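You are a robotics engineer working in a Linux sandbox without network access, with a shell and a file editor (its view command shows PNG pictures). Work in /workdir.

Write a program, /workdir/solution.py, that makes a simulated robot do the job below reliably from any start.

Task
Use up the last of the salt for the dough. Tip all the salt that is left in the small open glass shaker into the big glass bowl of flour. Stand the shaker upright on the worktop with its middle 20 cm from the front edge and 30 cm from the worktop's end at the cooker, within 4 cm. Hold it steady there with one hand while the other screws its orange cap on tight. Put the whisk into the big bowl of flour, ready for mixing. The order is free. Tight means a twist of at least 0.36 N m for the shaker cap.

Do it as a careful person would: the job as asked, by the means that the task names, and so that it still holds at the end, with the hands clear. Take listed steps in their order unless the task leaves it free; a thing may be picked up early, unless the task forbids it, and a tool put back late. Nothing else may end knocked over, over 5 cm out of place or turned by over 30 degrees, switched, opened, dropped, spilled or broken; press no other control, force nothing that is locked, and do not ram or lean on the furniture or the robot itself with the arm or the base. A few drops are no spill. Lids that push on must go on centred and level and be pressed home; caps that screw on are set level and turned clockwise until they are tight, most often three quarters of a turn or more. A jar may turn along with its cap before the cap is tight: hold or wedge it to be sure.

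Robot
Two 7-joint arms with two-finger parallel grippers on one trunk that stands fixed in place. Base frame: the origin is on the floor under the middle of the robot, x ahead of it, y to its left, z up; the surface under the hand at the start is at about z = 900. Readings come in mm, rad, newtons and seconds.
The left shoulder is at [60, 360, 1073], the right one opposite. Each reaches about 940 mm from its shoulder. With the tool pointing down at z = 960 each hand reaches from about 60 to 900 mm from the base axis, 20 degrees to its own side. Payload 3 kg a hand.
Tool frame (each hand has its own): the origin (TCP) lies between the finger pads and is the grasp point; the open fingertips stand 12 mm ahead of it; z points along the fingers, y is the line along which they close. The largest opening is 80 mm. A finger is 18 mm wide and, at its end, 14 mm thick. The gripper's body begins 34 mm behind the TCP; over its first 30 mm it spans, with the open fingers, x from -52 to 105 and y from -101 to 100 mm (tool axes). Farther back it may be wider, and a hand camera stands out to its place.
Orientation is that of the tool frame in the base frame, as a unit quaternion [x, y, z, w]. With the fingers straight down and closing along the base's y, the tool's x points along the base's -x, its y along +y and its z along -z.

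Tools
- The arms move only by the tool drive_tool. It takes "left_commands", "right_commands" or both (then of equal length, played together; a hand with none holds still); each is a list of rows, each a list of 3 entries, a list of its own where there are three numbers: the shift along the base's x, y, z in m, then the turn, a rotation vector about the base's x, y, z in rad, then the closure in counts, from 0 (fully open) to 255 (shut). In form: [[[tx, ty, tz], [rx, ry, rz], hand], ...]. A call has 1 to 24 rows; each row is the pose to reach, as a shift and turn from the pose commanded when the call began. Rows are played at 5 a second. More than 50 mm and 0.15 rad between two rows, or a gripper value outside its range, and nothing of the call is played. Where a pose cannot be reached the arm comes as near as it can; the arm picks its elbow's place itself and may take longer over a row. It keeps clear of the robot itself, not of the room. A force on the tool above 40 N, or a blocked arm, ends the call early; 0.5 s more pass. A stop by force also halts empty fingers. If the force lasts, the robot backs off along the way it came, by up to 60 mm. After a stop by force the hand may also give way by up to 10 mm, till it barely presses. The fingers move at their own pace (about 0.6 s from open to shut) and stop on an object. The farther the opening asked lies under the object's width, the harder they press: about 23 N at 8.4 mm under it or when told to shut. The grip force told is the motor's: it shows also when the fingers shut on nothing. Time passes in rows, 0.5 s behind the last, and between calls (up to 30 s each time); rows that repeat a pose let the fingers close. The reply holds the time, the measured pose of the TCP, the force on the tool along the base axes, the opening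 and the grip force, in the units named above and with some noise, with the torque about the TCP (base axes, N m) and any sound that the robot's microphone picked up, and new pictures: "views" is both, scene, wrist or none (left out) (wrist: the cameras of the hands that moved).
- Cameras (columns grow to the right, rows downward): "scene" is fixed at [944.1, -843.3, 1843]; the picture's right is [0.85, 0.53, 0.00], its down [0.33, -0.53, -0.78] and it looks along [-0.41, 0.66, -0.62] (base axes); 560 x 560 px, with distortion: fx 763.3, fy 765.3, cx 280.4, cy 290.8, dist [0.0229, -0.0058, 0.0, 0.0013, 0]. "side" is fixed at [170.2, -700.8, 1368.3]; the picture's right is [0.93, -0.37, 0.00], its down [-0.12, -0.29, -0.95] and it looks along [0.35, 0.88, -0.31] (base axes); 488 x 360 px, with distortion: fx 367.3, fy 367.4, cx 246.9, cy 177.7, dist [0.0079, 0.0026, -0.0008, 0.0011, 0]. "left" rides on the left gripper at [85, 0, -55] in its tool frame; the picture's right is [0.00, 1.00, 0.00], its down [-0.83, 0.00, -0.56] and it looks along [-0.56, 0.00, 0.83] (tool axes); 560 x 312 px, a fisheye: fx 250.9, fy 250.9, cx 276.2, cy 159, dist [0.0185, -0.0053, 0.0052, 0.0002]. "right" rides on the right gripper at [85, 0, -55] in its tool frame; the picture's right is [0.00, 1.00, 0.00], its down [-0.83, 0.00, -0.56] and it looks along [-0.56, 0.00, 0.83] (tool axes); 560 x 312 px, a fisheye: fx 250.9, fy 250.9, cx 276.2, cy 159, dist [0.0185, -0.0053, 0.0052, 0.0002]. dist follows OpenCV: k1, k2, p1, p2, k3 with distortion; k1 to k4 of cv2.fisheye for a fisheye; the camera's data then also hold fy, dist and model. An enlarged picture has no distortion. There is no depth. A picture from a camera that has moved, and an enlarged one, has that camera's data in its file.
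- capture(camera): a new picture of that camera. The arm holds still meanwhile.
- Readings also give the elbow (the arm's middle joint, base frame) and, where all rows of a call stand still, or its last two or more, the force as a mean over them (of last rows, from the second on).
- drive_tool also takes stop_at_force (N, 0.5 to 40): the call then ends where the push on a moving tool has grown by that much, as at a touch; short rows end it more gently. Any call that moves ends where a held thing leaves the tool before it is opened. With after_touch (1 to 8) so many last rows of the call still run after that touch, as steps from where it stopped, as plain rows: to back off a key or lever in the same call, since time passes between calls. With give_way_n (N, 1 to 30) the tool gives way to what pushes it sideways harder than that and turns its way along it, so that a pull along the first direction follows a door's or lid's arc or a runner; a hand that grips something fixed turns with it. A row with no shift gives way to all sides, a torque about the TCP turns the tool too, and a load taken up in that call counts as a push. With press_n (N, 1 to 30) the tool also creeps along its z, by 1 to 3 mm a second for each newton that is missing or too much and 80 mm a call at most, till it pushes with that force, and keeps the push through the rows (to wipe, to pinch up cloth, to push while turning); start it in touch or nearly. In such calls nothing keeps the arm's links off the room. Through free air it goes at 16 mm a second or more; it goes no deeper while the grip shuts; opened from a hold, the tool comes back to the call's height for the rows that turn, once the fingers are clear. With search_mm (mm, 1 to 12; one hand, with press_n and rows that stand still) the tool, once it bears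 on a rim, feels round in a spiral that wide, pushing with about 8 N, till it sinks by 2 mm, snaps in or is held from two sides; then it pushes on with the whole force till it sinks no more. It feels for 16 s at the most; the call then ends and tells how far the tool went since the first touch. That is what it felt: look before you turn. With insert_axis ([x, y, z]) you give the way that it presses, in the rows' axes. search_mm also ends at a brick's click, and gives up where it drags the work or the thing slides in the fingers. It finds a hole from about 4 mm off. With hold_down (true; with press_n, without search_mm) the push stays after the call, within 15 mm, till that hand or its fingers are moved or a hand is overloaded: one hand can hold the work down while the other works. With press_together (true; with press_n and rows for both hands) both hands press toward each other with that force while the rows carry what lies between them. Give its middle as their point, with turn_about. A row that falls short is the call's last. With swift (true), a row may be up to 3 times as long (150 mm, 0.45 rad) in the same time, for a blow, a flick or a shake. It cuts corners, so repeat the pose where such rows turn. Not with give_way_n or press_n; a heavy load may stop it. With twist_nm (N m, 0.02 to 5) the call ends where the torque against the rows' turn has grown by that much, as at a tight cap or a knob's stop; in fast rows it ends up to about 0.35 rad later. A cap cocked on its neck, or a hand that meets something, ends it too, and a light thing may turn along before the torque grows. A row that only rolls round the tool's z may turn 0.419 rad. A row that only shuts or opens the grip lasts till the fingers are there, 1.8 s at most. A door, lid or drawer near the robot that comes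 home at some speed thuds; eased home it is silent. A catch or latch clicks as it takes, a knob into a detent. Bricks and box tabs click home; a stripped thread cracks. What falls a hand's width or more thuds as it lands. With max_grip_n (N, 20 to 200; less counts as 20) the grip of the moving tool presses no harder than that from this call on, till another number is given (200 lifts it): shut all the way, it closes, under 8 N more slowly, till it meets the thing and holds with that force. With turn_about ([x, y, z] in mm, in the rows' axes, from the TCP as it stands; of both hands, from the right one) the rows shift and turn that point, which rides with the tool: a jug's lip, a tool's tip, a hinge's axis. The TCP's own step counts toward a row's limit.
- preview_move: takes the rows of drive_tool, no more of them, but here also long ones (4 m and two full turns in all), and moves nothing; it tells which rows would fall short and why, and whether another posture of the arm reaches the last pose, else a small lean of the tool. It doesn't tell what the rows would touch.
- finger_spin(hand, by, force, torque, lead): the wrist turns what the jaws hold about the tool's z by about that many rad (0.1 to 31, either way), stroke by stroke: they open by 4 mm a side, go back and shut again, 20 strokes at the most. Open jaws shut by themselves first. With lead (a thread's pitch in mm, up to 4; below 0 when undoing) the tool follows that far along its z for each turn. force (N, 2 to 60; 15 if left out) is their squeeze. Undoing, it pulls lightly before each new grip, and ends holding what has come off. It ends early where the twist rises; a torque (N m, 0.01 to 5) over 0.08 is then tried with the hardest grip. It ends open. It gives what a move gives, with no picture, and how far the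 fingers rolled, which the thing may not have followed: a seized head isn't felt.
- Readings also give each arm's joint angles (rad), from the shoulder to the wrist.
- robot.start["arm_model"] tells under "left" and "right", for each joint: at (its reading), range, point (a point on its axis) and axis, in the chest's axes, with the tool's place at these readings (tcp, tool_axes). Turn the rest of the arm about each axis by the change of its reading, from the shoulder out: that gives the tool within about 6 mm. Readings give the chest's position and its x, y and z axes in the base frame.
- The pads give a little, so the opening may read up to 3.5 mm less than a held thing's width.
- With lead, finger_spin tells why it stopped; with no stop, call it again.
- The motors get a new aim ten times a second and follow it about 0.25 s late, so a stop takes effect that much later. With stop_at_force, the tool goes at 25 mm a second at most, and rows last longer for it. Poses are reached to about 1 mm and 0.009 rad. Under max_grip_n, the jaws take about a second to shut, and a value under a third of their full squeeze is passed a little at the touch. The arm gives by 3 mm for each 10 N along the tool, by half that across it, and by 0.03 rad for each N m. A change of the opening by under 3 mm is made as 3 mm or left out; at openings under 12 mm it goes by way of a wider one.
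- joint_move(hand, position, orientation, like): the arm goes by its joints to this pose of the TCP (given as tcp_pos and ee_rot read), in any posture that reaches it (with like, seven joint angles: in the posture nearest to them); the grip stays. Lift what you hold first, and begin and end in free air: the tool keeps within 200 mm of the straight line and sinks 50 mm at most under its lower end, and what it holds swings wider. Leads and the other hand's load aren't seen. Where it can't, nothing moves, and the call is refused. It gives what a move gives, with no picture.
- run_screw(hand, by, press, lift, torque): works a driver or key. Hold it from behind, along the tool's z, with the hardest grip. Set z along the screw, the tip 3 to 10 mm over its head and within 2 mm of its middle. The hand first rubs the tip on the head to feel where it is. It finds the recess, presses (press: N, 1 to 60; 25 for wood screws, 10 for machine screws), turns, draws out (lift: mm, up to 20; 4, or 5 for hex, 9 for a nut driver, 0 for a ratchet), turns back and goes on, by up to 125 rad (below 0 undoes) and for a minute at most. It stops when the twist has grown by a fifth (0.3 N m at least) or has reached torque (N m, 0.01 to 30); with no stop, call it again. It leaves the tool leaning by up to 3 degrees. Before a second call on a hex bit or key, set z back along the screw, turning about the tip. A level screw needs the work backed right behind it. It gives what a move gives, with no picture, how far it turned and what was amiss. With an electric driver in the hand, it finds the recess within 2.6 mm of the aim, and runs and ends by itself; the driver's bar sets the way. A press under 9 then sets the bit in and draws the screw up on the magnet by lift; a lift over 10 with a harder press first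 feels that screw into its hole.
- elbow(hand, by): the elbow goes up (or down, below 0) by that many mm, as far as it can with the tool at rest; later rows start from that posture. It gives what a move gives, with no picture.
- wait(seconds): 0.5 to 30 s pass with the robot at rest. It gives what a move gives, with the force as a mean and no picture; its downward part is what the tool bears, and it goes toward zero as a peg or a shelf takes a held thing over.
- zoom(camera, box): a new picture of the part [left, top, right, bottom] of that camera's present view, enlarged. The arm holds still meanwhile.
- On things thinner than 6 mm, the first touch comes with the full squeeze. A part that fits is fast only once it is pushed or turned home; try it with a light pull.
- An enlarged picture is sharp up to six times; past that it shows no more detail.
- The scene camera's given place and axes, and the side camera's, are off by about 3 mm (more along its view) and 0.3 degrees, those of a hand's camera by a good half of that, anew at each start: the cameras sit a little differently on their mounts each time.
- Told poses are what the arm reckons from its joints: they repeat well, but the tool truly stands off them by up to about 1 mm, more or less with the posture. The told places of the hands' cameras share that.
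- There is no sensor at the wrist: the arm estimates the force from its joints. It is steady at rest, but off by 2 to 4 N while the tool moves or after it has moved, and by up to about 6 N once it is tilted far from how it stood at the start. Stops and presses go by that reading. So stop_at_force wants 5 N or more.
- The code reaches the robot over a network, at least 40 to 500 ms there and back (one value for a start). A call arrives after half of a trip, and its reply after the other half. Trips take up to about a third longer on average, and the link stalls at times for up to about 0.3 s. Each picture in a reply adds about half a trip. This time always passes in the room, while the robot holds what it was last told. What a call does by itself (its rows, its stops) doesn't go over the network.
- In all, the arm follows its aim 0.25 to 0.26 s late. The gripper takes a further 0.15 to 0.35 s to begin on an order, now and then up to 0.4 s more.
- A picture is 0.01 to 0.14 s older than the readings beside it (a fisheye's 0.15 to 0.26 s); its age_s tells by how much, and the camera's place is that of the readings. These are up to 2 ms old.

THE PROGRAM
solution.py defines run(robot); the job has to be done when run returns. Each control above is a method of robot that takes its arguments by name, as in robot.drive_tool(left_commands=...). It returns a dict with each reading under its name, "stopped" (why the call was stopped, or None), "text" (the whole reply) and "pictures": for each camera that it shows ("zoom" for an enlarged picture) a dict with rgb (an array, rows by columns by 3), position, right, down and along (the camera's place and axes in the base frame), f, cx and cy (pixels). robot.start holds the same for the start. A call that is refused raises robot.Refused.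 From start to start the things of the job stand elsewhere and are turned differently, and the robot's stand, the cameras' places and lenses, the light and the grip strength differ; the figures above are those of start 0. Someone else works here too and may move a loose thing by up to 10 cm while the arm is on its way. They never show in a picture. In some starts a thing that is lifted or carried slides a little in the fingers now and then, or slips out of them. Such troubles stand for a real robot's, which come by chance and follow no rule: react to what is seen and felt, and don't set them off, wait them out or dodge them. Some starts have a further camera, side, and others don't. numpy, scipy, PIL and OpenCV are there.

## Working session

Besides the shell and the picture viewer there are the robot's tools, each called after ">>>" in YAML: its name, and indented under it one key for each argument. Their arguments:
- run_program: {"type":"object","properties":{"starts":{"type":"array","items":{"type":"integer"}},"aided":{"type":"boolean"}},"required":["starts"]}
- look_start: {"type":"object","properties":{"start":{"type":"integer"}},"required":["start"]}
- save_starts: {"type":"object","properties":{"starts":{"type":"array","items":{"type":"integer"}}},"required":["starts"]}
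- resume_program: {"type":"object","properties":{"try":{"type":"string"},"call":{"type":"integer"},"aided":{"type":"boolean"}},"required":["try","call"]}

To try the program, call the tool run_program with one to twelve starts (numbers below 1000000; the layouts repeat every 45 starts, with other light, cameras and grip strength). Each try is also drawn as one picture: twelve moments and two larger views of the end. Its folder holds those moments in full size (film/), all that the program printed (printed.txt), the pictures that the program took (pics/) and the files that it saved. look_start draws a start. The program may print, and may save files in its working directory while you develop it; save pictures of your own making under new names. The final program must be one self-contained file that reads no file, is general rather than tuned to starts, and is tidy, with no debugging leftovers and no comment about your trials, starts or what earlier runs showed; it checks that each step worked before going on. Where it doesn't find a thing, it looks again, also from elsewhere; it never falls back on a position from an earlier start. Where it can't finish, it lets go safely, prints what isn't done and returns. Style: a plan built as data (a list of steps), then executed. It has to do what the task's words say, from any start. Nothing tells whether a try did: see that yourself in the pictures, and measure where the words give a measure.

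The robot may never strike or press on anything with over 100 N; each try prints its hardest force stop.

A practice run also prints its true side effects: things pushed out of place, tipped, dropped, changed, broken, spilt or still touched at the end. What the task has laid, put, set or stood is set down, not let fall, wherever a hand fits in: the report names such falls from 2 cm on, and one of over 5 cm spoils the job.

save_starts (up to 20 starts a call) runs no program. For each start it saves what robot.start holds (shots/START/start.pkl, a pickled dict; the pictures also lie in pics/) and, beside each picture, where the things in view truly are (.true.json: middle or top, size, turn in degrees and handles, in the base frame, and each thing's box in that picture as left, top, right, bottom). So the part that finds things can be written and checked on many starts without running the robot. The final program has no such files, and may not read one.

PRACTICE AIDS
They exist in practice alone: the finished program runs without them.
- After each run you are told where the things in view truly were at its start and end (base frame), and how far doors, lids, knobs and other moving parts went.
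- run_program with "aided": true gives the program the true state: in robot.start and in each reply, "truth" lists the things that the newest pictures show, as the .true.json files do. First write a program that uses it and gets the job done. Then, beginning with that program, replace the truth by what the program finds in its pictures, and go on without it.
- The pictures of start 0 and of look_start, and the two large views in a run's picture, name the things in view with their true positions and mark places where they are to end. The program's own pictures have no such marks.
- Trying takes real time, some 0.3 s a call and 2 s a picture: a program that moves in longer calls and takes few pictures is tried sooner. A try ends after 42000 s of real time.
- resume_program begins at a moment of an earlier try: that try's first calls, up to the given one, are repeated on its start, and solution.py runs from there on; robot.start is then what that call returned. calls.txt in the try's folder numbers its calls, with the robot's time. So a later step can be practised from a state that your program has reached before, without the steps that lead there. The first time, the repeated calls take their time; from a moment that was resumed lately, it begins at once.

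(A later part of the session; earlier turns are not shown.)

View /tmp/mright.png

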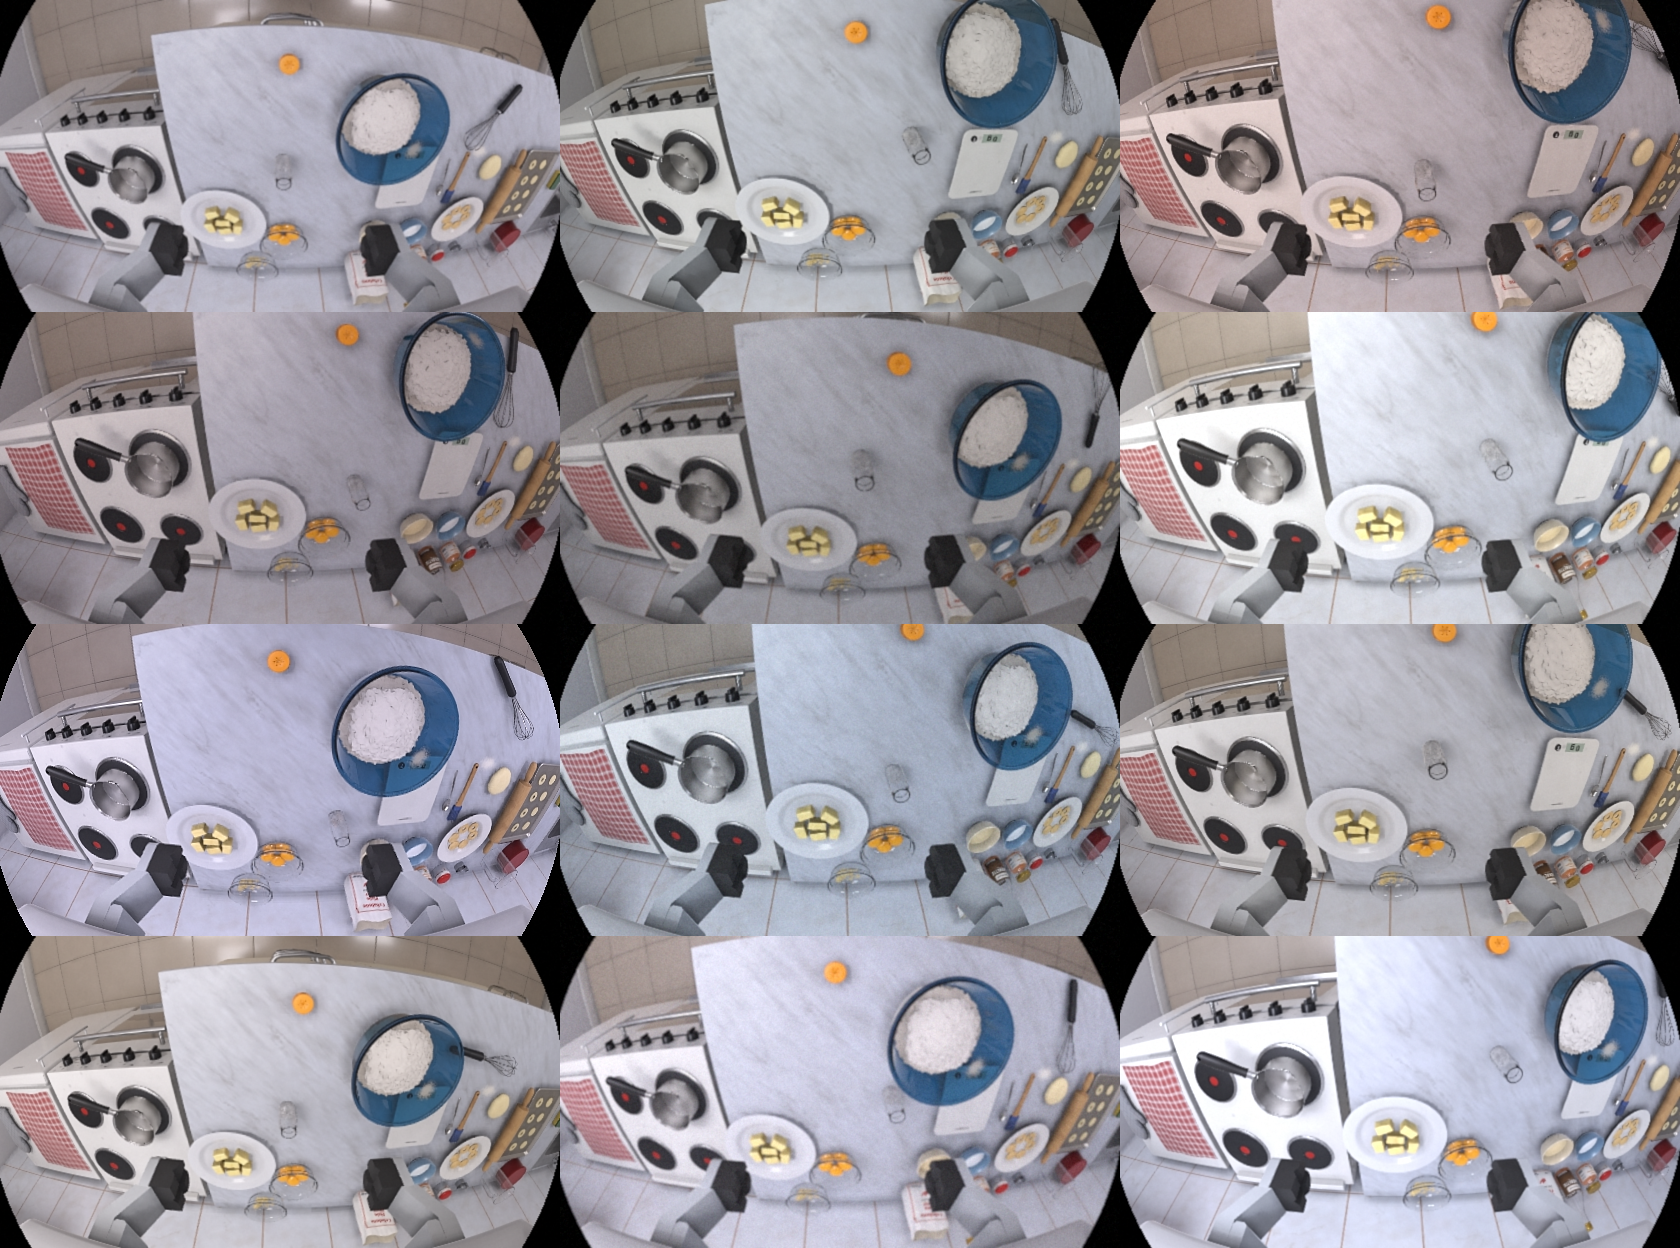

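View /tmp/mleft.png

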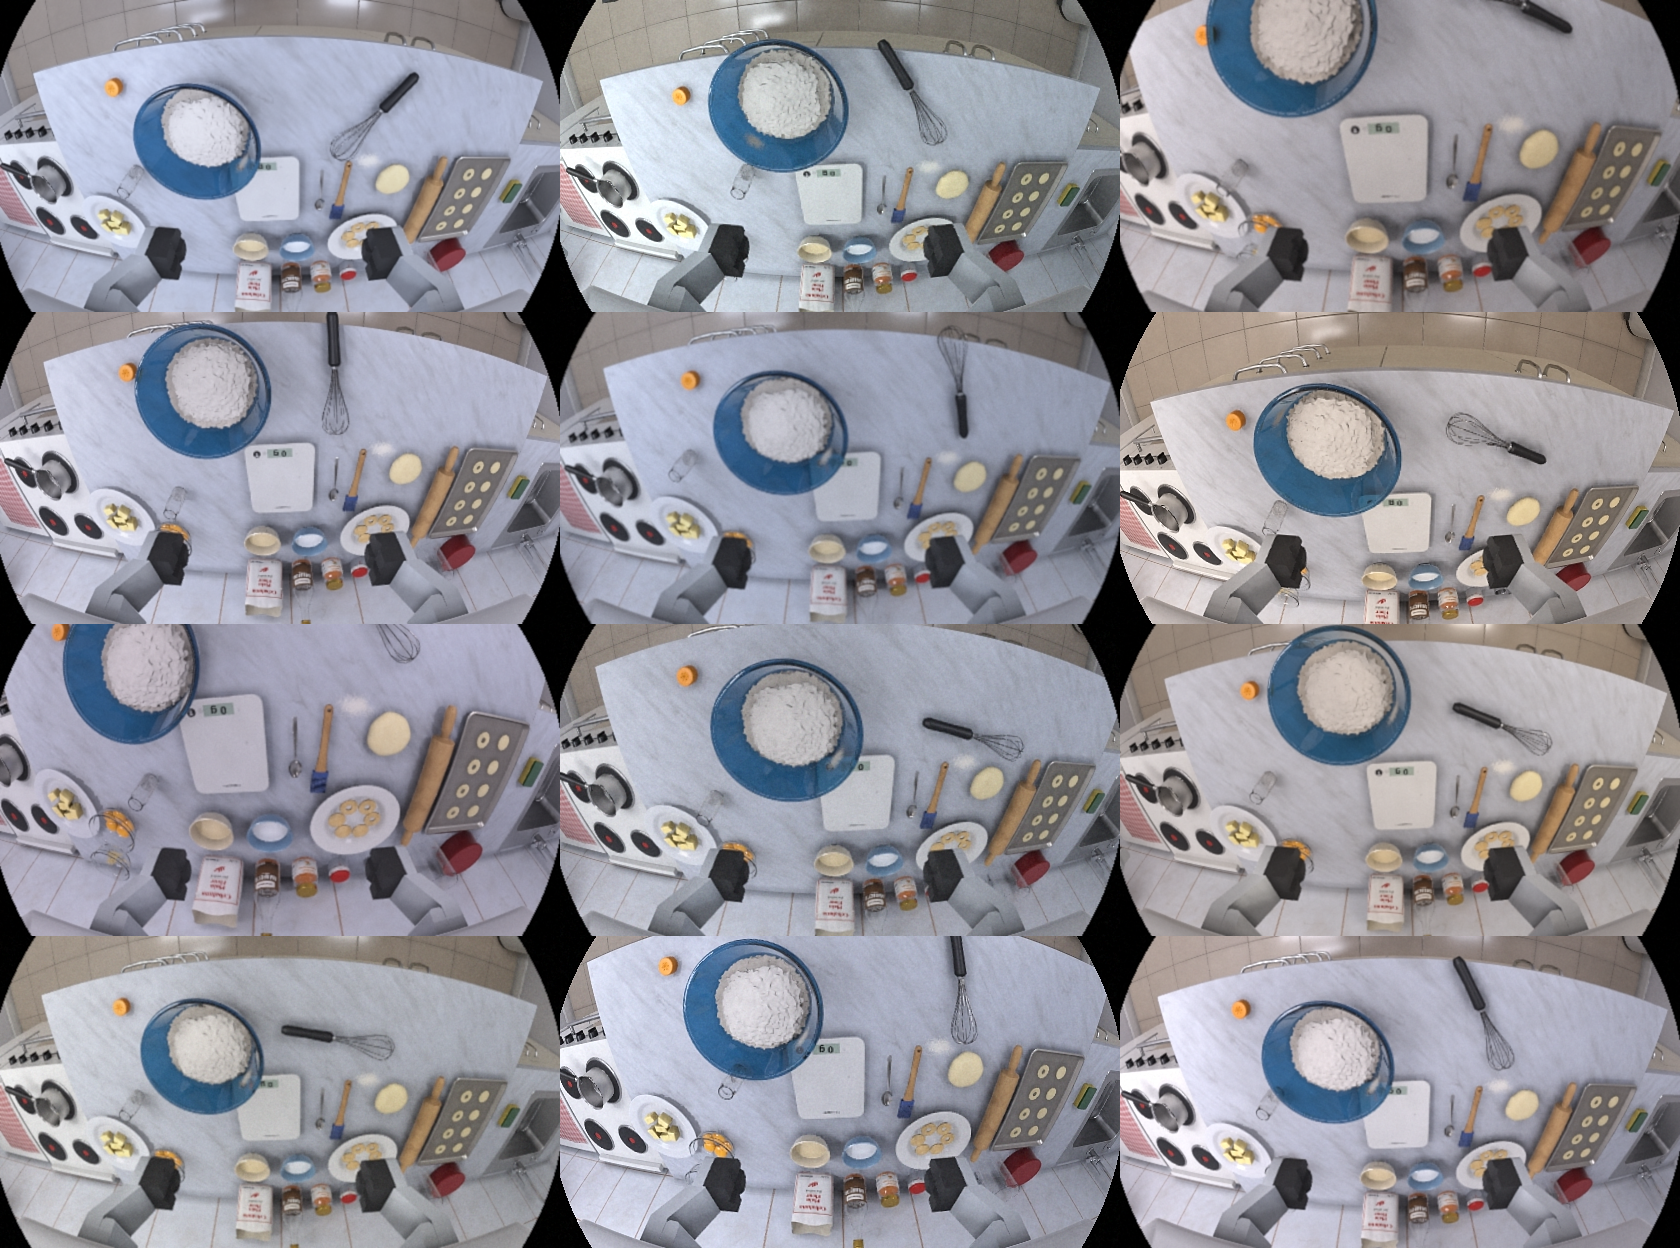

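```bash
cd /workdir; cat > solution.py <<'E'
import numpy as np, os, sys
def run(robot):
    print(os.getcwd(), os.listdir('.'), sys.path, [a for a in dir(robot) if not a.startswith('_')])
    r=robot.zoom(camera='scene', box=[130,20,320,210]); print(r['text']); print({k:v for k,v in r['pictures']['zoom'].items() if k!='rgb'}, r['pictures']['zoom']['rgb'].shape)
    r=robot.zoom(camera='scene', box=[325,0,465,140])
    r=robot.zoom(camera='scene', box=[395,380,489,474])
    r=robot.zoom(camera='scene', box=[190,360,284,454])
    r=robot.zoom(camera='side', box=[180,0,330,100])
    r=robot.zoom(camera='right', box=[290,130,370,210]); print({k:v for k,v in r['pictures']['zoom'].items() if k!='rgb'}, r['pictures']['zoom']['rgb'].shape)
    r=robot.zoom(camera='scene', box=[335,185,455,305])
    r=robot.zoom(camera='side', box=[170,170,390,320])
    r=robot.preview_move(right_commands=[[[0,0.1,0],[0,0,0],0],[[0,0.2,0],[0,0,0],0],[[0.05,0.3,-0.05],[0,0,0],0]]); print(r)
E
```

```text
(no output)
```

>>> run_program:
  starts: [0]
  aided: true

```text
start 0: the program ran to its end; ended at 2 s after 9 calls; force stops 0; side effects: none; picture: runs/003_start0/film.png
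truly, at the start (base frame, mm): salt shaker middle [738.0, -44.0, 949.0], turned -180.0 degrees; glass mixing bowl middle [454.0, 34.0, 959.0], turned 171.0 degrees; worktop front top [475.0, 300.0, 900.0], turned -90.0 degrees; whisk middle [445.0, 413.0, 922.0], turned 154.0 degrees; kitchen scale tare button middle [652.0, 146.0, 919.0], slid to -0.0 (shut 0.0, open 2.0)
truly, at the end (base frame, mm): salt shaker middle [738.0, -44.0, 949.0], turned -180.0 degrees; glass mixing bowl middle [454.0, 34.0, 959.0], turned 171.0 degrees; worktop front top [475.0, 300.0, 900.0], turned -90.0 degrees; whisk middle [445.0, 413.0, 922.0], turned 154.0 degrees; kitchen scale tare button middle [652.0, 146.0, 919.0], slid to -0.0 (shut 0.0, open 2.0)
truly, parts that move: kitchen scale tare button slides from 0 (shut) to 2 (open) mm: -0 at the start, -0 to -0 on the way, -0 at the end
2.95 times; it has an f, cx and cy of its own
{'position': array([ 944.1, -843.3, 1843. ]), 'right': array([0.8479, 0.5301, 0.    ]), 'down': array([ 0.3312, -0.5298, -0.7808]), 'along': array([-0.4139,  0.6621, -0.6248]), 'f': 2250.4, 'cx': 443.3, 'cy': 795.8, 'age_s': 0.033} (560, 560, 3)
{'position': array([ 368.9, -171. , 1428.5]), 'right': array([7.e-04, 1.e+00, 7.e-04]), 'down': array([ 0.8273, -0.001 ,  0.5616]), 'along': array([ 5.616e-01,  2.000e-04, -8.273e-01]), 'f': 1640.3, 'cx': -90.6, 'cy': 202.7, 'age_s': 0.249} (560, 560, 3)
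{'stopped': None, 'text': 'right hand would fall short: row 3 (row 3: the arm would meet the other arm; short by 57.0 mm and 0.0 rad; no clear posture reaches the last pose from here; it does with the tool turned by [0.524, 0.0, 0.0] rad about the base axes)', 'right hand would fall short': 'row 3 (row 3: the arm would meet the other arm; short by 57.0 mm and 0.0 rad; no clear posture reaches the last pose from here; it does with the tool turned by [0.524, 0.0, 0.0] rad about the base axes)', 'truth': [{'name': 'salt shaker', 'centre': [738.0, -44.0, 949.0], 'size': [44.0, 44.0, 98.0], 'yaw': -180.0, 'tilt': 0, 'foot_top_z': [900.0, 998.0]}, {'name': 'glass mixing bowl', 'centre': [454.0, 34.0, 959.0], 'size': [261.0, 261.0, 118.0], 'yaw': 171.0, 'tilt': 0, 'foot_top_z': [900.0, 1018.0]}, {'name': 'worktop front', 'top': [475.0, 300.0, 900.0], 'size': [1100.0, 230.0], 'yaw': -90.0}, {'name': 'whisk', 'centre': [445.0, 413.0, 922.0], 'size': [273.0, 65.0, 61.0], 'yaw': 154.0, 'tilt': 5, 'foot_top_z': [880.0, 964.0]}, {'name': 'kitchen scale tare button', 'centre': [652.0, 146.0, 919.0], 'handles': [[652.0, 146.0, 921.0]], 'moves': 'slides', 'axis': [0.0, 0.0, -1.0], 'now': -0.0, 'shut_open': [0.0, 2.0]}], 'pictures': {}}
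```

```bash
cd /workdir; ls runs/003_start0 runs/003_start0/pics; cat runs/003_start0/calls.txt; cat > mont.py <<'E'
import sys
from PIL import Image, ImageDraw
def mont(files,out,cols=3,w=None):
    ims=[Image.open(f).convert('RGB') for f in files]
    if w: ims=[i.resize((w,int(i.height*w/i.width)),Image.LANCZOS) for i in ims]
    W=max(i.width for i in ims); H=max(i.height for i in ims)
    rows=(len(ims)+cols-1)//cols
    m=Image.new('RGB',(W*cols,H*rows))
    for k,i in enumerate(ims):
        m.paste(i,((k%cols)*W,(k//cols)*H))
        ImageDraw.Draw(m).text(((k%cols)*W+3,(k//cols)*H+3),'/'.join(files[k].split('/')[-3:]).replace('pics/',''),fill=(255,0,0))
    m.save(out)
if __name__=='__main__':
    cols=int(sys.argv[1]); w=int(sys.argv[2]) or None
    mont(sys.argv[3:],'/tmp/m.png',cols,w)
E
python3 mont.py 4 450 runs/003_start0/pics/*zoom*.png
```

```text
runs/003_start0:
calls.txt
film
film.png
pics
printed.txt
solution.py

runs/003_start0/pics:
000_left.json
000_left.png
000_right.json
000_right.png
000_scene.json
000_scene.png
000_side.json
000_side.png
001_zoom.json
001_zoom.png
002_zoom.json
002_zoom.png
003_zoom.json
003_zoom.png
004_zoom.json
004_zoom.png
005_zoom.json
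005_zoom.png
006_zoom.json
006_zoom.png
007_zoom.json
007_zoom.png
008_zoom.json
008_zoom.png
1 0.1 s zoom
2 0.3 s zoom
3 0.5 s zoom
4 0.7 s zoom
5 1.0 s zoom
6 1.1 s zoom
7 1.3 s zoom
8 1.5 s zoom
9 1.7 s preview_move
```

View /tmp/m.png

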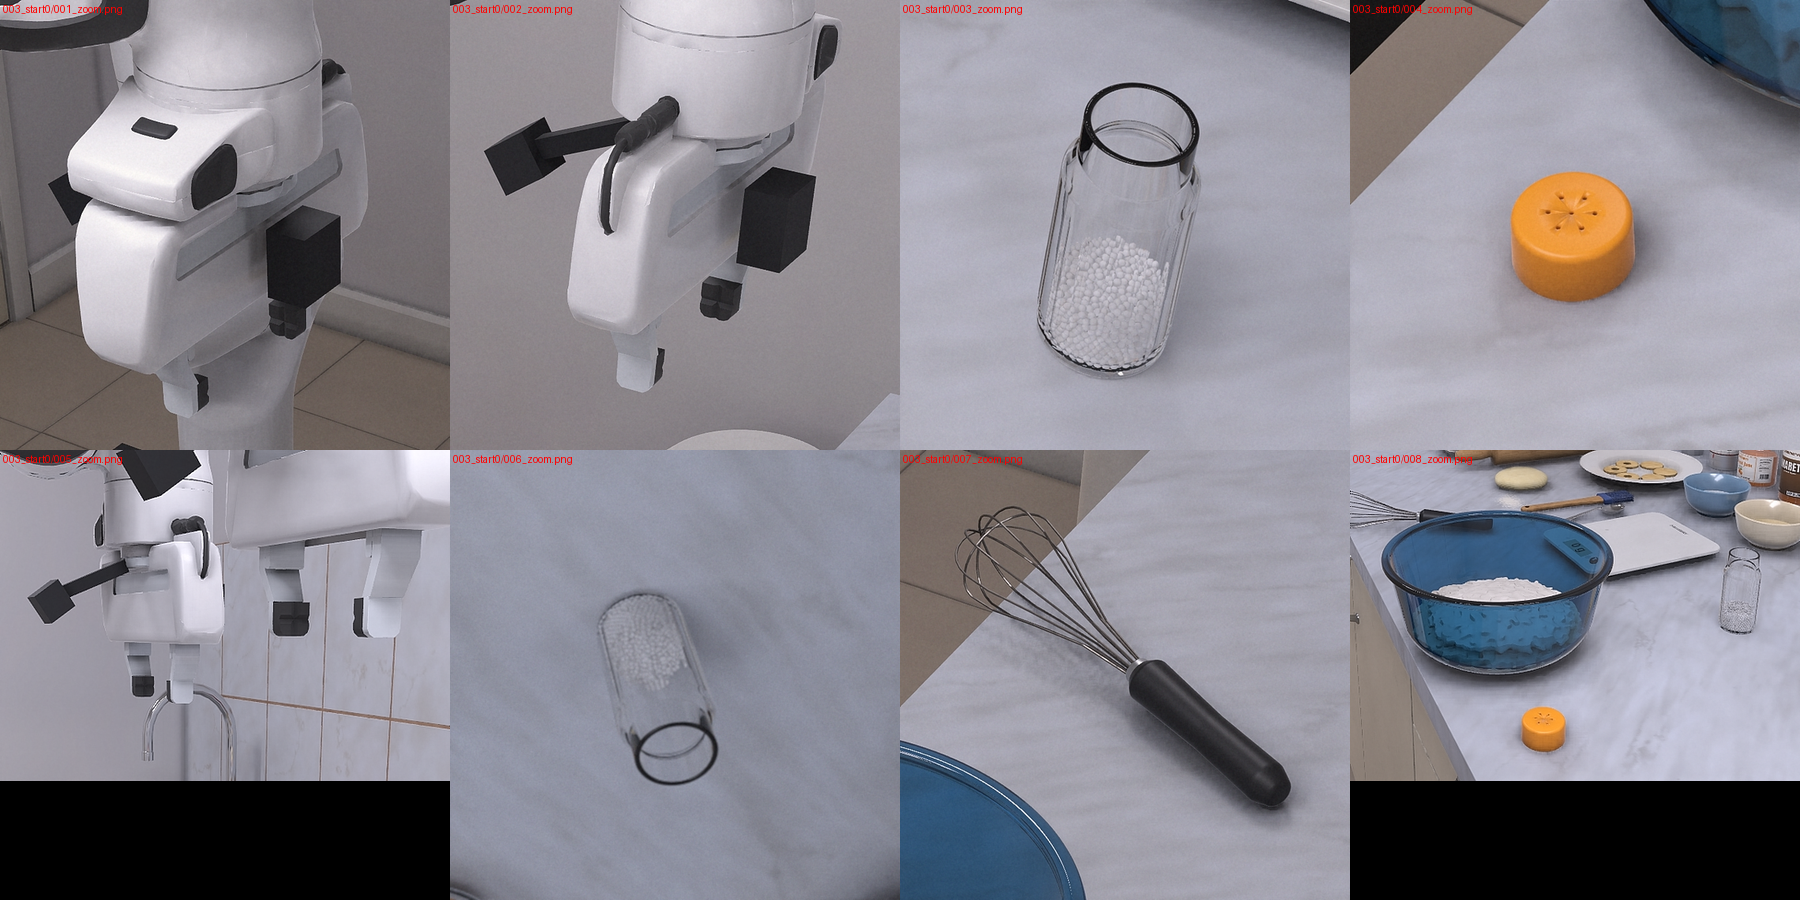

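```bash
cd /workdir; cat > ov.py <<'E'
import json,numpy as np,cv2,itertools
def load(p):
    c=json.load(open(p+'.json')); c['rgb']=cv2.imread(p+'.png'); return c
def proj(c,P):
    d=np.atleast_2d(P)-np.array(c['position'])
    x,y,z=d@c['right'],d@c['down'],d@c['along']
    return np.c_[c['f']*x/z+c['cx'],c['f']*y/z+c['cy']]
def box(img,c,T,R,cen,half,Rb=np.eye(3),col=(0,255,0),s=1):
    pts=np.array(list(itertools.product([-1,1],repeat=3)))
    P=T+(cen+(pts*half)@Rb.T)@R.T
    u=proj(c,P)*s
    for i in range(8):
        for j in range(i):
            if np.abs(pts[i]-pts[j]).sum()==2: cv2.line(img,tuple(np.int32(u[i]*16)),tuple(np.int32(u[j]*16)),col,1,cv2.LINE_AA,4)
R=np.diag([-1.,1,-1])
Rc=np.array([[0,1,0],[-.83,0,-.56],[-.56,0,.83]]).T
out=[]
for p,T in [('001',[454.2,-171,1374.9]),('002',[501.3,218.2,1320.9]),('005',[501.3,218.2,1320.9])]:
    c=load(f'runs/003_start0/pics/{p}_zoom'); img=cv2.resize(c['rgb'],None,fx=1.3,fy=1.3,interpolation=cv2.INTER_CUBIC); T=np.array(T)
    box(img,c,T,R,np.array([85,0,-55])-Rc[:,2]*14,[14,14,14],Rc,s=1.3)
    box(img,c,T,R,np.array([-40,0,-62]),[12,20,25],col=(0,0,255),s=1.3)
    box(img,c,T,R,np.array([0,0,-67]),[30,102,33],col=(255,0,0),s=1.3)
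    for sg in (-1,1): box(img,c,T,R,np.array([0,sg*47,3]),[9,7,9],col=(255,255,0),s=1.3)
    o=np.zeros((728,728,3),np.uint8); o[:img.shape[0],:img.shape[1]]=img[:728,:728]; out.append(o)
cv2.imwrite('/tmp/m.png',np.hstack(out))
E
python3 ov.py
```

```text
(no output)
```

View /tmp/m.png

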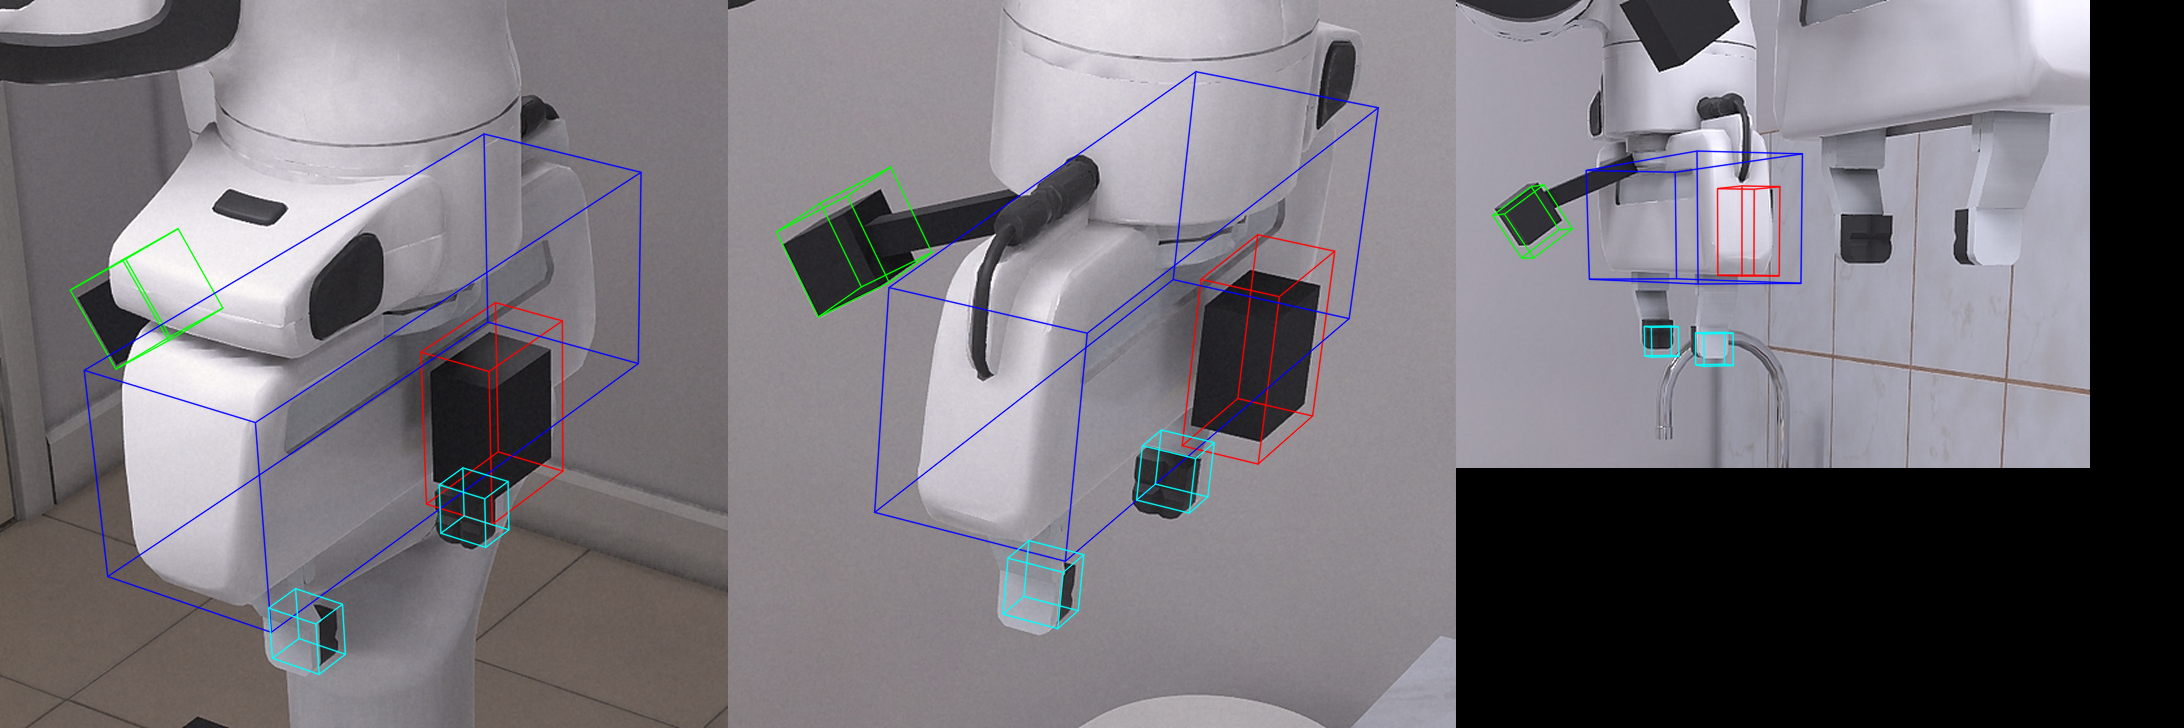

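```bash
cd /workdir; mkdir -p src
cat > src/core.py <<'E'
import numpy as np
import cv2
from scipy import ndimage, optimize
from scipy.spatial.transform import Rotation

TOP = 900.0
UP = np.array([0.0, 0.0, 1.0])


def unit(v):
    v = np.asarray(v, float)
    return v / np.linalg.norm(v)


def heading(azimuth):
    return np.array([np.cos(azimuth), np.sin(azimuth), 0.0])


def turn(vector):
    return cv2.Rodrigues(np.asarray(vector, float))[0]


def turn_between(a, b):
    """Rotation vector, in base axes, that takes orientation a to b."""
    return Rotation.from_matrix(b @ a.T).as_rotvec()


def at(xy, z):
    return np.array([xy[0], xy[1], z], float)


def tool_axes(azimuth, dip):
    """Tool orientation with level jaws: the fingers point along the azimuth,
    dip rad under the horizontal, and the camera is on the upper or front side."""
    z = heading(azimuth) * np.cos(dip) - UP * np.sin(dip)
    x = heading(azimuth) * np.sin(dip) + UP * np.cos(dip)
    return np.column_stack([x, np.cross(z, x), z])


class Arm:
    def __init__(self, model, chest, chest_axes):
        axes = np.array(chest_axes, float).T
        self.home = np.array(model["at"])
        self.low, self.high = np.array(model["range"]).T
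        self.points = np.array(model["point"]) @ axes.T + chest
        self.axes = np.array([unit(a) for a in model["axis"]]) @ axes.T
        self.tcp = axes @ model["tcp"] + chest
        self.tool = Rotation.from_matrix(axes @ np.array(model["tool_axes"]).T).as_matrix()

    def forward(self, q):
        R, t = np.eye(3), np.zeros(3)
        points, axes = np.empty((7, 3)), np.empty((7, 3))
        for i in range(7):
            points[i], axes[i] = R @ self.points[i] + t, R @ self.axes[i]
            R = R @ turn(self.axes[i] * (q[i] - self.home[i]))
            t = points[i] - R @ self.points[i]
        return R @ self.tcp + t, R @ self.tool, points, axes

    def solve(self, p, R, seed, rest=None, margin=0.06, steps=80):
        q = np.array(seed, float)
        low, high = self.low + margin, self.high - margin
        for k in range(steps):
            p0, R0, points, axes = self.forward(q)
            e = np.r_[(p - p0) / 300.0, turn_between(R0, R)]
            J = np.vstack([np.cross(axes, p0 - points).T / 300.0, axes.T])
            free = np.ones(7)
            for _ in range(2):
                Jf = J * free
                inverse = Jf.T @ np.linalg.inv(Jf @ Jf.T + 1e-3 * np.eye(6))
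                dq = inverse @ e
                if rest is not None and k < steps - 15:
                    pull = 0.3 * (rest - q) * np.array([1, 1, 1, .3, .5, .3, .1]) * free
                    dq += pull - inverse @ (Jf @ pull)
                stuck = ((q <= low) & (dq < 0)) | ((q >= high) & (dq > 0))
                if not stuck.any():
                    break
                free[stuck] = 0
            q = np.clip(q + dq * min(1.0, 0.3 / (np.abs(dq).max() + 1e-9)), low, high)
            if np.abs(dq).max() < 1e-3:
                break
        p0, R0 = self.forward(q)[:2]
        ok = np.linalg.norm(p - p0) < 1.0 and np.linalg.norm(turn_between(R0, R)) < 0.01
        return q if ok else None
E
cat > t1.py <<'E'
import pickle,sys
exec(open('src/core.py').read())
np.set_printoptions(precision=2,suppress=True,linewidth=200)
d=pickle.load(open('shots/0/start.pkl','rb'))
A={h:Arm(d['arm_model'][h],d['chest position'],d['chest axes']) for h in ('left','right')}
rad=np.radians
print('holder/grasp')
for p in [(550,-150),(650,-150),(738,-44),(869,-104),(808,58),(642,-210)]:
  for az in (30,45,60,75,90,105):
    rest=np.array([0,0.5,0,1.8,2.0,1.3,0.8])
    q=A['right'].solve(at(p,958),tool_axes(rad(az),rad(6)),rest,rest)
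    print(p,az,q, None if q is None else (A['right'].forward(q)[2][[3,4]].ravel().round()))
print('cap hand')
for p in [(550,-150),(650,-150),(600,-200)]:
  for lean in (45,75,105,135,165):
    rest=np.array([0.7,0.5,0,1.5,0,1.0,-2.0])
    for q7 in (-2.5,1.5):
      rest[6]=q7
      q=A['left'].solve(at(p,1001),tool_axes(rad(lean-180),rad(60)),rest,rest)
      print(p,lean,q, None if q is None else (A['left'].forward(q)[2][[3,4]].ravel().round()))
E
python3 t1.py
```

```text
holder/grasp
(550, -150) 30 None None
(550, -150) 45 [0.12 0.1  0.13 2.62 2.53 1.1  0.23] [ 170. -336. 1380.  397. -275. 1065.]
(550, -150) 60 [0.07 0.15 0.08 2.55 2.15 1.19 0.36] [ 188. -344. 1373.  424. -305. 1061.]
(550, -150) 75 [0.04 0.23 0.03 2.43 1.82 1.32 0.46] [ 213. -351. 1362.  461. -331. 1058.]
(550, -150) 90 [ 0.03  0.33 -0.    2.28  1.54  1.47  0.53] [ 241. -355. 1345.  505. -348. 1055.]
(550, -150) 105 [ 0.04  0.44 -0.03  2.1   1.31  1.63  0.58] [ 270. -354. 1323.  555. -354. 1053.]
(650, -150) 30 None None
(650, -150) 45 [0.1  0.3  0.11 2.3  2.45 1.01 0.31] [ 231. -333. 1350.  492. -270. 1063.]
(650, -150) 60 [0.07 0.36 0.06 2.23 2.09 1.14 0.47] [ 247. -342. 1340.  517. -301. 1058.]
(650, -150) 75 [0.05 0.44 0.02 2.11 1.78 1.3  0.58] [ 269. -348. 1324.  552. -329. 1053.]
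(650, -150) 90 [ 0.04  0.55 -0.02  1.93  1.53  1.48  0.67] [ 294. -352. 1300.  596. -349. 1048.]
(650, -150) 105 [ 0.05  0.68 -0.05  1.71  1.33  1.69  0.72] [ 322. -352. 1268.  645. -357. 1045.]
(738, -44) 30 None None
(738, -44) 45 [0.22 0.57 0.16 1.85 2.54 0.79 0.31] [ 291. -295. 1295.  580. -165. 1063.]
(738, -44) 60 [0.19 0.61 0.13 1.81 2.15 0.93 0.54] [ 301. -302. 1285.  600. -193. 1055.]
(738, -44) 75 [0.18 0.68 0.08 1.7  1.84 1.12 0.71] [ 318. -307. 1267.  631. -221. 1046.]
(738, -44) 90 [0.17 0.8  0.02 1.51 1.61 1.35 0.84] [ 339. -310. 1235.  673. -244. 1038.]
(738, -44) 105 [ 0.17  0.97 -0.03  1.21  1.45  1.61  0.95] [ 363. -309. 1184.  721. -256. 1031.]
(869, -104) 30 [0.22 0.85 0.09 1.35 2.68 0.55 0.3 ] [ 343. -290. 1221.  685. -180. 1063.]
(869, -104) 45 [0.19 0.86 0.07 1.35 2.24 0.71 0.64] [ 348. -299. 1216.  692. -207. 1050.]
(869, -104) 60 [0.16 0.93 0.02 1.27 1.93 0.94 0.86] [ 358. -309. 1196.  711. -244. 1037.]
(869, -104) 75 [ 0.14  1.07 -0.04  1.04  1.71  1.21  1.03] [ 374. -319. 1152.  744. -279. 1025.]
(869, -104) 90 None None
(869, -104) 105 None None
(808, 58) 30 None None
(808, 58) 45 [0.37 0.88 0.17 1.3  2.54 0.54 0.37] [ 332. -241. 1210.  646.  -59. 1061.]
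(808, 58) 60 [0.34 0.91 0.13 1.29 2.11 0.72 0.7 ] [ 338. -249. 1203.  660.  -86. 1047.]
(808, 58) 75 [0.33 0.99 0.07 1.18 1.82 0.97 0.92] [ 351. -255. 1178.  689. -117. 1033.]
(808, 58) 90 [ 0.32  1.17 -0.01  0.87  1.63  1.25  1.11] [ 367. -260. 1119.  729. -144. 1019.]
(808, 58) 105 None None
(642, -210) 30 [0.08 0.23 0.08 2.41 2.71 0.99 0.19] [ 210. -341. 1362.  463. -294. 1066.]
(642, -210) 45 [0.04 0.27 0.04 2.37 2.32 1.09 0.36] [ 222. -350. 1356.  481. -328. 1062.]
(642, -210) 60 [ 0.    0.33 -0.01  2.28  1.98  1.22  0.49] [ 241. -360. 1345.  507. -361. 1057.]
(642, -210) 75 [-0.02  0.42 -0.05  2.14  1.69  1.39  0.58] [ 264. -367. 1328.  544. -389. 1053.]
(642, -210) 90 [-0.02  0.53 -0.08  1.95  1.46  1.57  0.65] [ 291. -371. 1303.  589. -408. 1049.]
(642, -210) 105 [-0.02  0.67 -0.1   1.73  1.27  1.77  0.69] [ 319. -373. 1271.  639. -416. 1047.]
cap hand
(550, -150) 45 None None
(550, -150) 45 [0.61 0.6  0.09 1.43 0.5  1.21 1.27] [ 257.  213. 1288.  548.  -33. 1193.]
(550, -150) 75 None None
(550, -150) 75 [0.64 0.45 0.1  1.71 0.59 0.83 1.66] [ 225.  227. 1321.  494.  -21. 1176.]
(550, -150) 105 [ 0.01  0.54  0.83  1.9  -0.22  0.42 -3.59] [ 270.  297. 1315.  468.    6. 1141.]
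(550, -150) 105 [ 1.2   0.43 -0.45  1.85  0.83  0.58  2.02] [ 166.  189. 1330.  438.  -38. 1161.]
(550, -150) 135 [ 0.74  0.37  0.06  1.95 -0.09  0.3  -3.05] [ 197.  227. 1338.  429.  -18. 1136.]
(550, -150) 135 None None
(550, -150) 165 [ 0.85  0.39 -0.03  1.87 -0.56  0.5  -2.13] [ 191.  215. 1335.  430.  -41. 1157.]
(550, -150) 165 None None
(650, -150) 45 None None
(650, -150) 45 [0.53 1.04 0.13 0.67 0.4  1.53 1.36] [ 325.  191. 1162.  650.  -27. 1190.]
(650, -150) 75 None None
(650, -150) 75 [0.56 0.72 0.09 1.27 0.51 1.02 1.69] [ 286.  210. 1255.  595.  -19. 1175.]
(650, -150) 105 [-0.01  0.83  0.88  1.52 -0.44  0.63 -3.59] [ 328.  298. 1248.  568.    6. 1141.]
(650, -150) 105 [ 0.97  0.65 -0.38  1.49  0.81  0.75  2.02] [ 227.  170. 1279.  538.  -38. 1161.]
(650, -150) 135 [ 0.67  0.57  0.05  1.62  0.04  0.43 -3.25] [ 246.  208. 1294.  516.  -30. 1137.]
(650, -150) 135 None None
(650, -150) 165 [ 0.8   0.59 -0.08  1.56 -0.37  0.55 -2.39] [ 235.  190. 1289.  512.  -51. 1148.]
(650, -150) 165 None None
(600, -200) 45 None None
(600, -200) 45 [0.61 0.93 0.14 0.88 0.42 1.4  1.4 ] [ 301.  177. 1196.  602.  -75. 1188.]
(600, -200) 75 None None
(600, -200) 75 [0.63 0.69 0.12 1.34 0.49 0.94 1.77] [ 267.  196. 1265.  547.  -63. 1172.]
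(600, -200) 105 [ 0.21  0.72  0.69  1.56 -0.25  0.55 -3.59] [ 298.  255. 1270.  518.  -44. 1141.]
(600, -200) 105 [ 1.3   0.72 -0.69  1.5   1.02  0.79  2.02] [ 178.  128. 1270.  488.  -88. 1161.]
(600, -200) 135 [ 0.75  0.57  0.06  1.63 -0.08  0.42 -3.07] [ 231.  193. 1295.  478.  -69. 1136.]
(600, -200) 135 None None
(600, -200) 165 [ 0.87  0.59 -0.05  1.54 -0.45  0.6  -2.24] [ 221.  175. 1289.  472.  -95. 1153.]
(600, -200) 165 None None
```

```bash
cd /workdir; cat > t2.py <<'E'
import pickle,sys,itertools
exec(open('src/core.py').read())
from scipy.spatial import cKDTree
np.set_printoptions(precision=0,suppress=True,linewidth=200)
rad=np.radians
def boxpts(lo,hi,s=3):
    g=[np.linspace(a,b,int((b-a)/s)+2) for a,b in zip(lo,hi)]
    P=np.stack(np.meshgrid(*g,indexing='ij'),-1)
    m=np.ones(P.shape[:3],bool); m[1:-1,1:-1,1:-1]=False
    return P[m]
def hand(w):
    b=boxpts([-1,-102,-100],[1,102,-34],1.9); b=boxpts([-20,-102,-100],[20,102,-34]); b[:,0]*=(20+(-34-b[:,2])*0.17)/20
    Rc=np.array([[0,1,0],[-.83,0,-.56],[-.56,0,.83]]).T
    cam=boxpts([-12,-12,-25],[12,12,0])@Rc.T+[85,0,-55]
    t=np.linspace(0,1,25)[:,None,None]
    st=(boxpts([-5,-5,-5],[5,5,5],5)+np.array([85,0,-68])*(1-t)+np.array([20,0,-100])*t).reshape(-1,3)
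    bb=boxpts([-52,-15,-82],[-28,15,-38])
    f=[boxpts([-10,w/2,-34],[10,w/2+26,-18]),boxpts([-9,w/2,-18],[9,w/2+15,12])]
    f+= [a*[1,-1,1] for a in f]
    a=np.linspace(0,6.28,60); z=np.arange(-265,-100,5.)
    cy=np.array([[48*np.cos(t),48*np.sin(t),zz] for t in a for zz in z])
    return np.vstack([b,cam,st,bb,cy]+f)
H=hand(44); C=hand(54)
for th,h in ((0,60),(4,56),(8,53)):
  Rh=tool_axes(rad(90),rad(th)); P=H@Rh.T+[0,-3,h]; tree=cKDTree(P)
  print('holder dip',th,'h',h,'lowest',P[:,2].min())
  for al in (-20,-15,-10,0,20,25,30,35,40,45,50):
    row=[]
    for dl in range(0,100,10):
        if al>0: R=tool_axes(rad(90+dl-180),rad(90-al))
        else: R=tool_axes(rad(90+dl),rad(90-al))
        Q=C@R.T+[0,0,99]
        row.append(tree.query(Q[Q[:,2]<230])[0].min())
    r=np.hypot(Q[:,0],Q[:,1]); low=Q[:,2]<122
    print('  slant',al,np.array(row),'radius under rim height',r[low].max().round())
E
python3 t2.py
```

```text
holder dip 0 h 60 lowest 8.0
  slant -20 [16. 14. 13. 12. 10.  8.  5.  2.  0.  0.] radius under rim height 120.0
  slant -15 [12. 10.  9. 10. 10.  8.  6.  0.  0.  0.] radius under rim height 105.0
  slant -10 [8. 6. 6. 7. 9. 8. 2. 0. 0. 0.] radius under rim height 55.0
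  slant 0 [1. 1. 1. 1. 8. 1. 1. 0. 0. 1.] radius under rim height 54.0
  slant 20 [ 8.  8.  8. 12. 10.  8.  5.  2.  0.  0.] radius under rim height 65.0
  slant 25 [15. 15. 15. 13. 10.  8.  5.  4.  0.  0.] radius under rim height 107.0
  slant 30 [15. 15. 15. 13. 10.  7.  4.  4.  1.  0.] radius under rim height 108.0
  slant 35 [15. 15. 15. 14. 10.  7.  4.  4.  2.  0.] radius under rim height 110.0
  slant 40 [15. 15. 15. 14. 10.  6.  4.  4.  3.  0.] radius under rim height 113.0
  slant 45 [15. 15. 15. 13.  9.  5.  4.  4.  3.  1.] radius under rim height 116.0
  slant 50 [15. 15. 15. 13.  9.  5.  4.  4.  4.  1.] radius under rim height 122.0
holder dip 4 h 56 lowest 6.7774153887659025
  slant -20 [9. 7. 6. 6. 8. 9. 6. 1. 0. 0.] radius under rim height 120.0
  slant -15 [5. 4. 3. 3. 5. 9. 3. 0. 0. 0.] radius under rim height 105.0
  slant -10 [1. 1. 1. 1. 5. 6. 1. 0. 0. 1.] radius under rim height 55.0
  slant 0 [1. 0. 1. 0. 3. 1. 0. 0. 0. 1.] radius under rim height 54.0
  slant 20 [ 9.  9.  9. 13. 11.  9.  6.  1.  0.  0.] radius under rim height 65.0
  slant 25 [13. 13. 13. 13. 11.  8.  6.  4.  0.  0.] radius under rim height 107.0
  slant 30 [19. 19. 17. 14. 11.  7.  6.  5.  1.  0.] radius under rim height 108.0
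  slant 35 [19. 19. 18. 14. 10.  7.  6.  5.  2.  0.] radius under rim height 110.0
  slant 40 [19. 19. 18. 14. 10.  6.  5.  5.  4.  1.] radius under rim height 113.0
  slant 45 [19. 19. 17. 13.  9.  6.  5.  5.  4.  1.] radius under rim height 116.0
  slant 50 [19. 19. 17. 13.  9.  6.  6.  5.  5.  2.] radius under rim height 122.0
holder dip 8 h 53 lowest 6.794638261920831
  slant -20 [2. 2. 1. 1. 1. 6. 4. 0. 0. 0.] radius under rim height 120.0
  slant -15 [0. 1. 1. 1. 0. 6. 0. 0. 0. 0.] radius under rim height 105.0
  slant -10 [0. 0. 1. 0. 1. 1. 0. 0. 0. 0.] radius under rim height 55.0
  slant 0 [0. 1. 1. 0. 1. 0. 0. 0. 1. 1.] radius under rim height 54.0
  slant 20 [10. 10. 10. 12. 11.  8.  4.  0.  0.  0.] radius under rim height 65.0
  slant 25 [14. 14. 14. 13. 11.  8.  6.  2.  0.  0.] radius under rim height 107.0
  slant 30 [18. 18. 17. 14. 10.  7.  6.  5.  1.  0.] radius under rim height 108.0
  slant 35 [22. 21. 17. 13. 10.  7.  6.  5.  1.  0.] radius under rim height 110.0
  slant 40 [22. 21. 17. 13.  9.  7.  6.  5.  4.  0.] radius under rim height 113.0
  slant 45 [22. 21. 17. 13.  8.  7.  5.  5.  4.  0.] radius under rim height 116.0
  slant 50 [22. 21. 17. 12.  8.  6.  5.  5.  4.  2.] radius under rim height 122.0
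```

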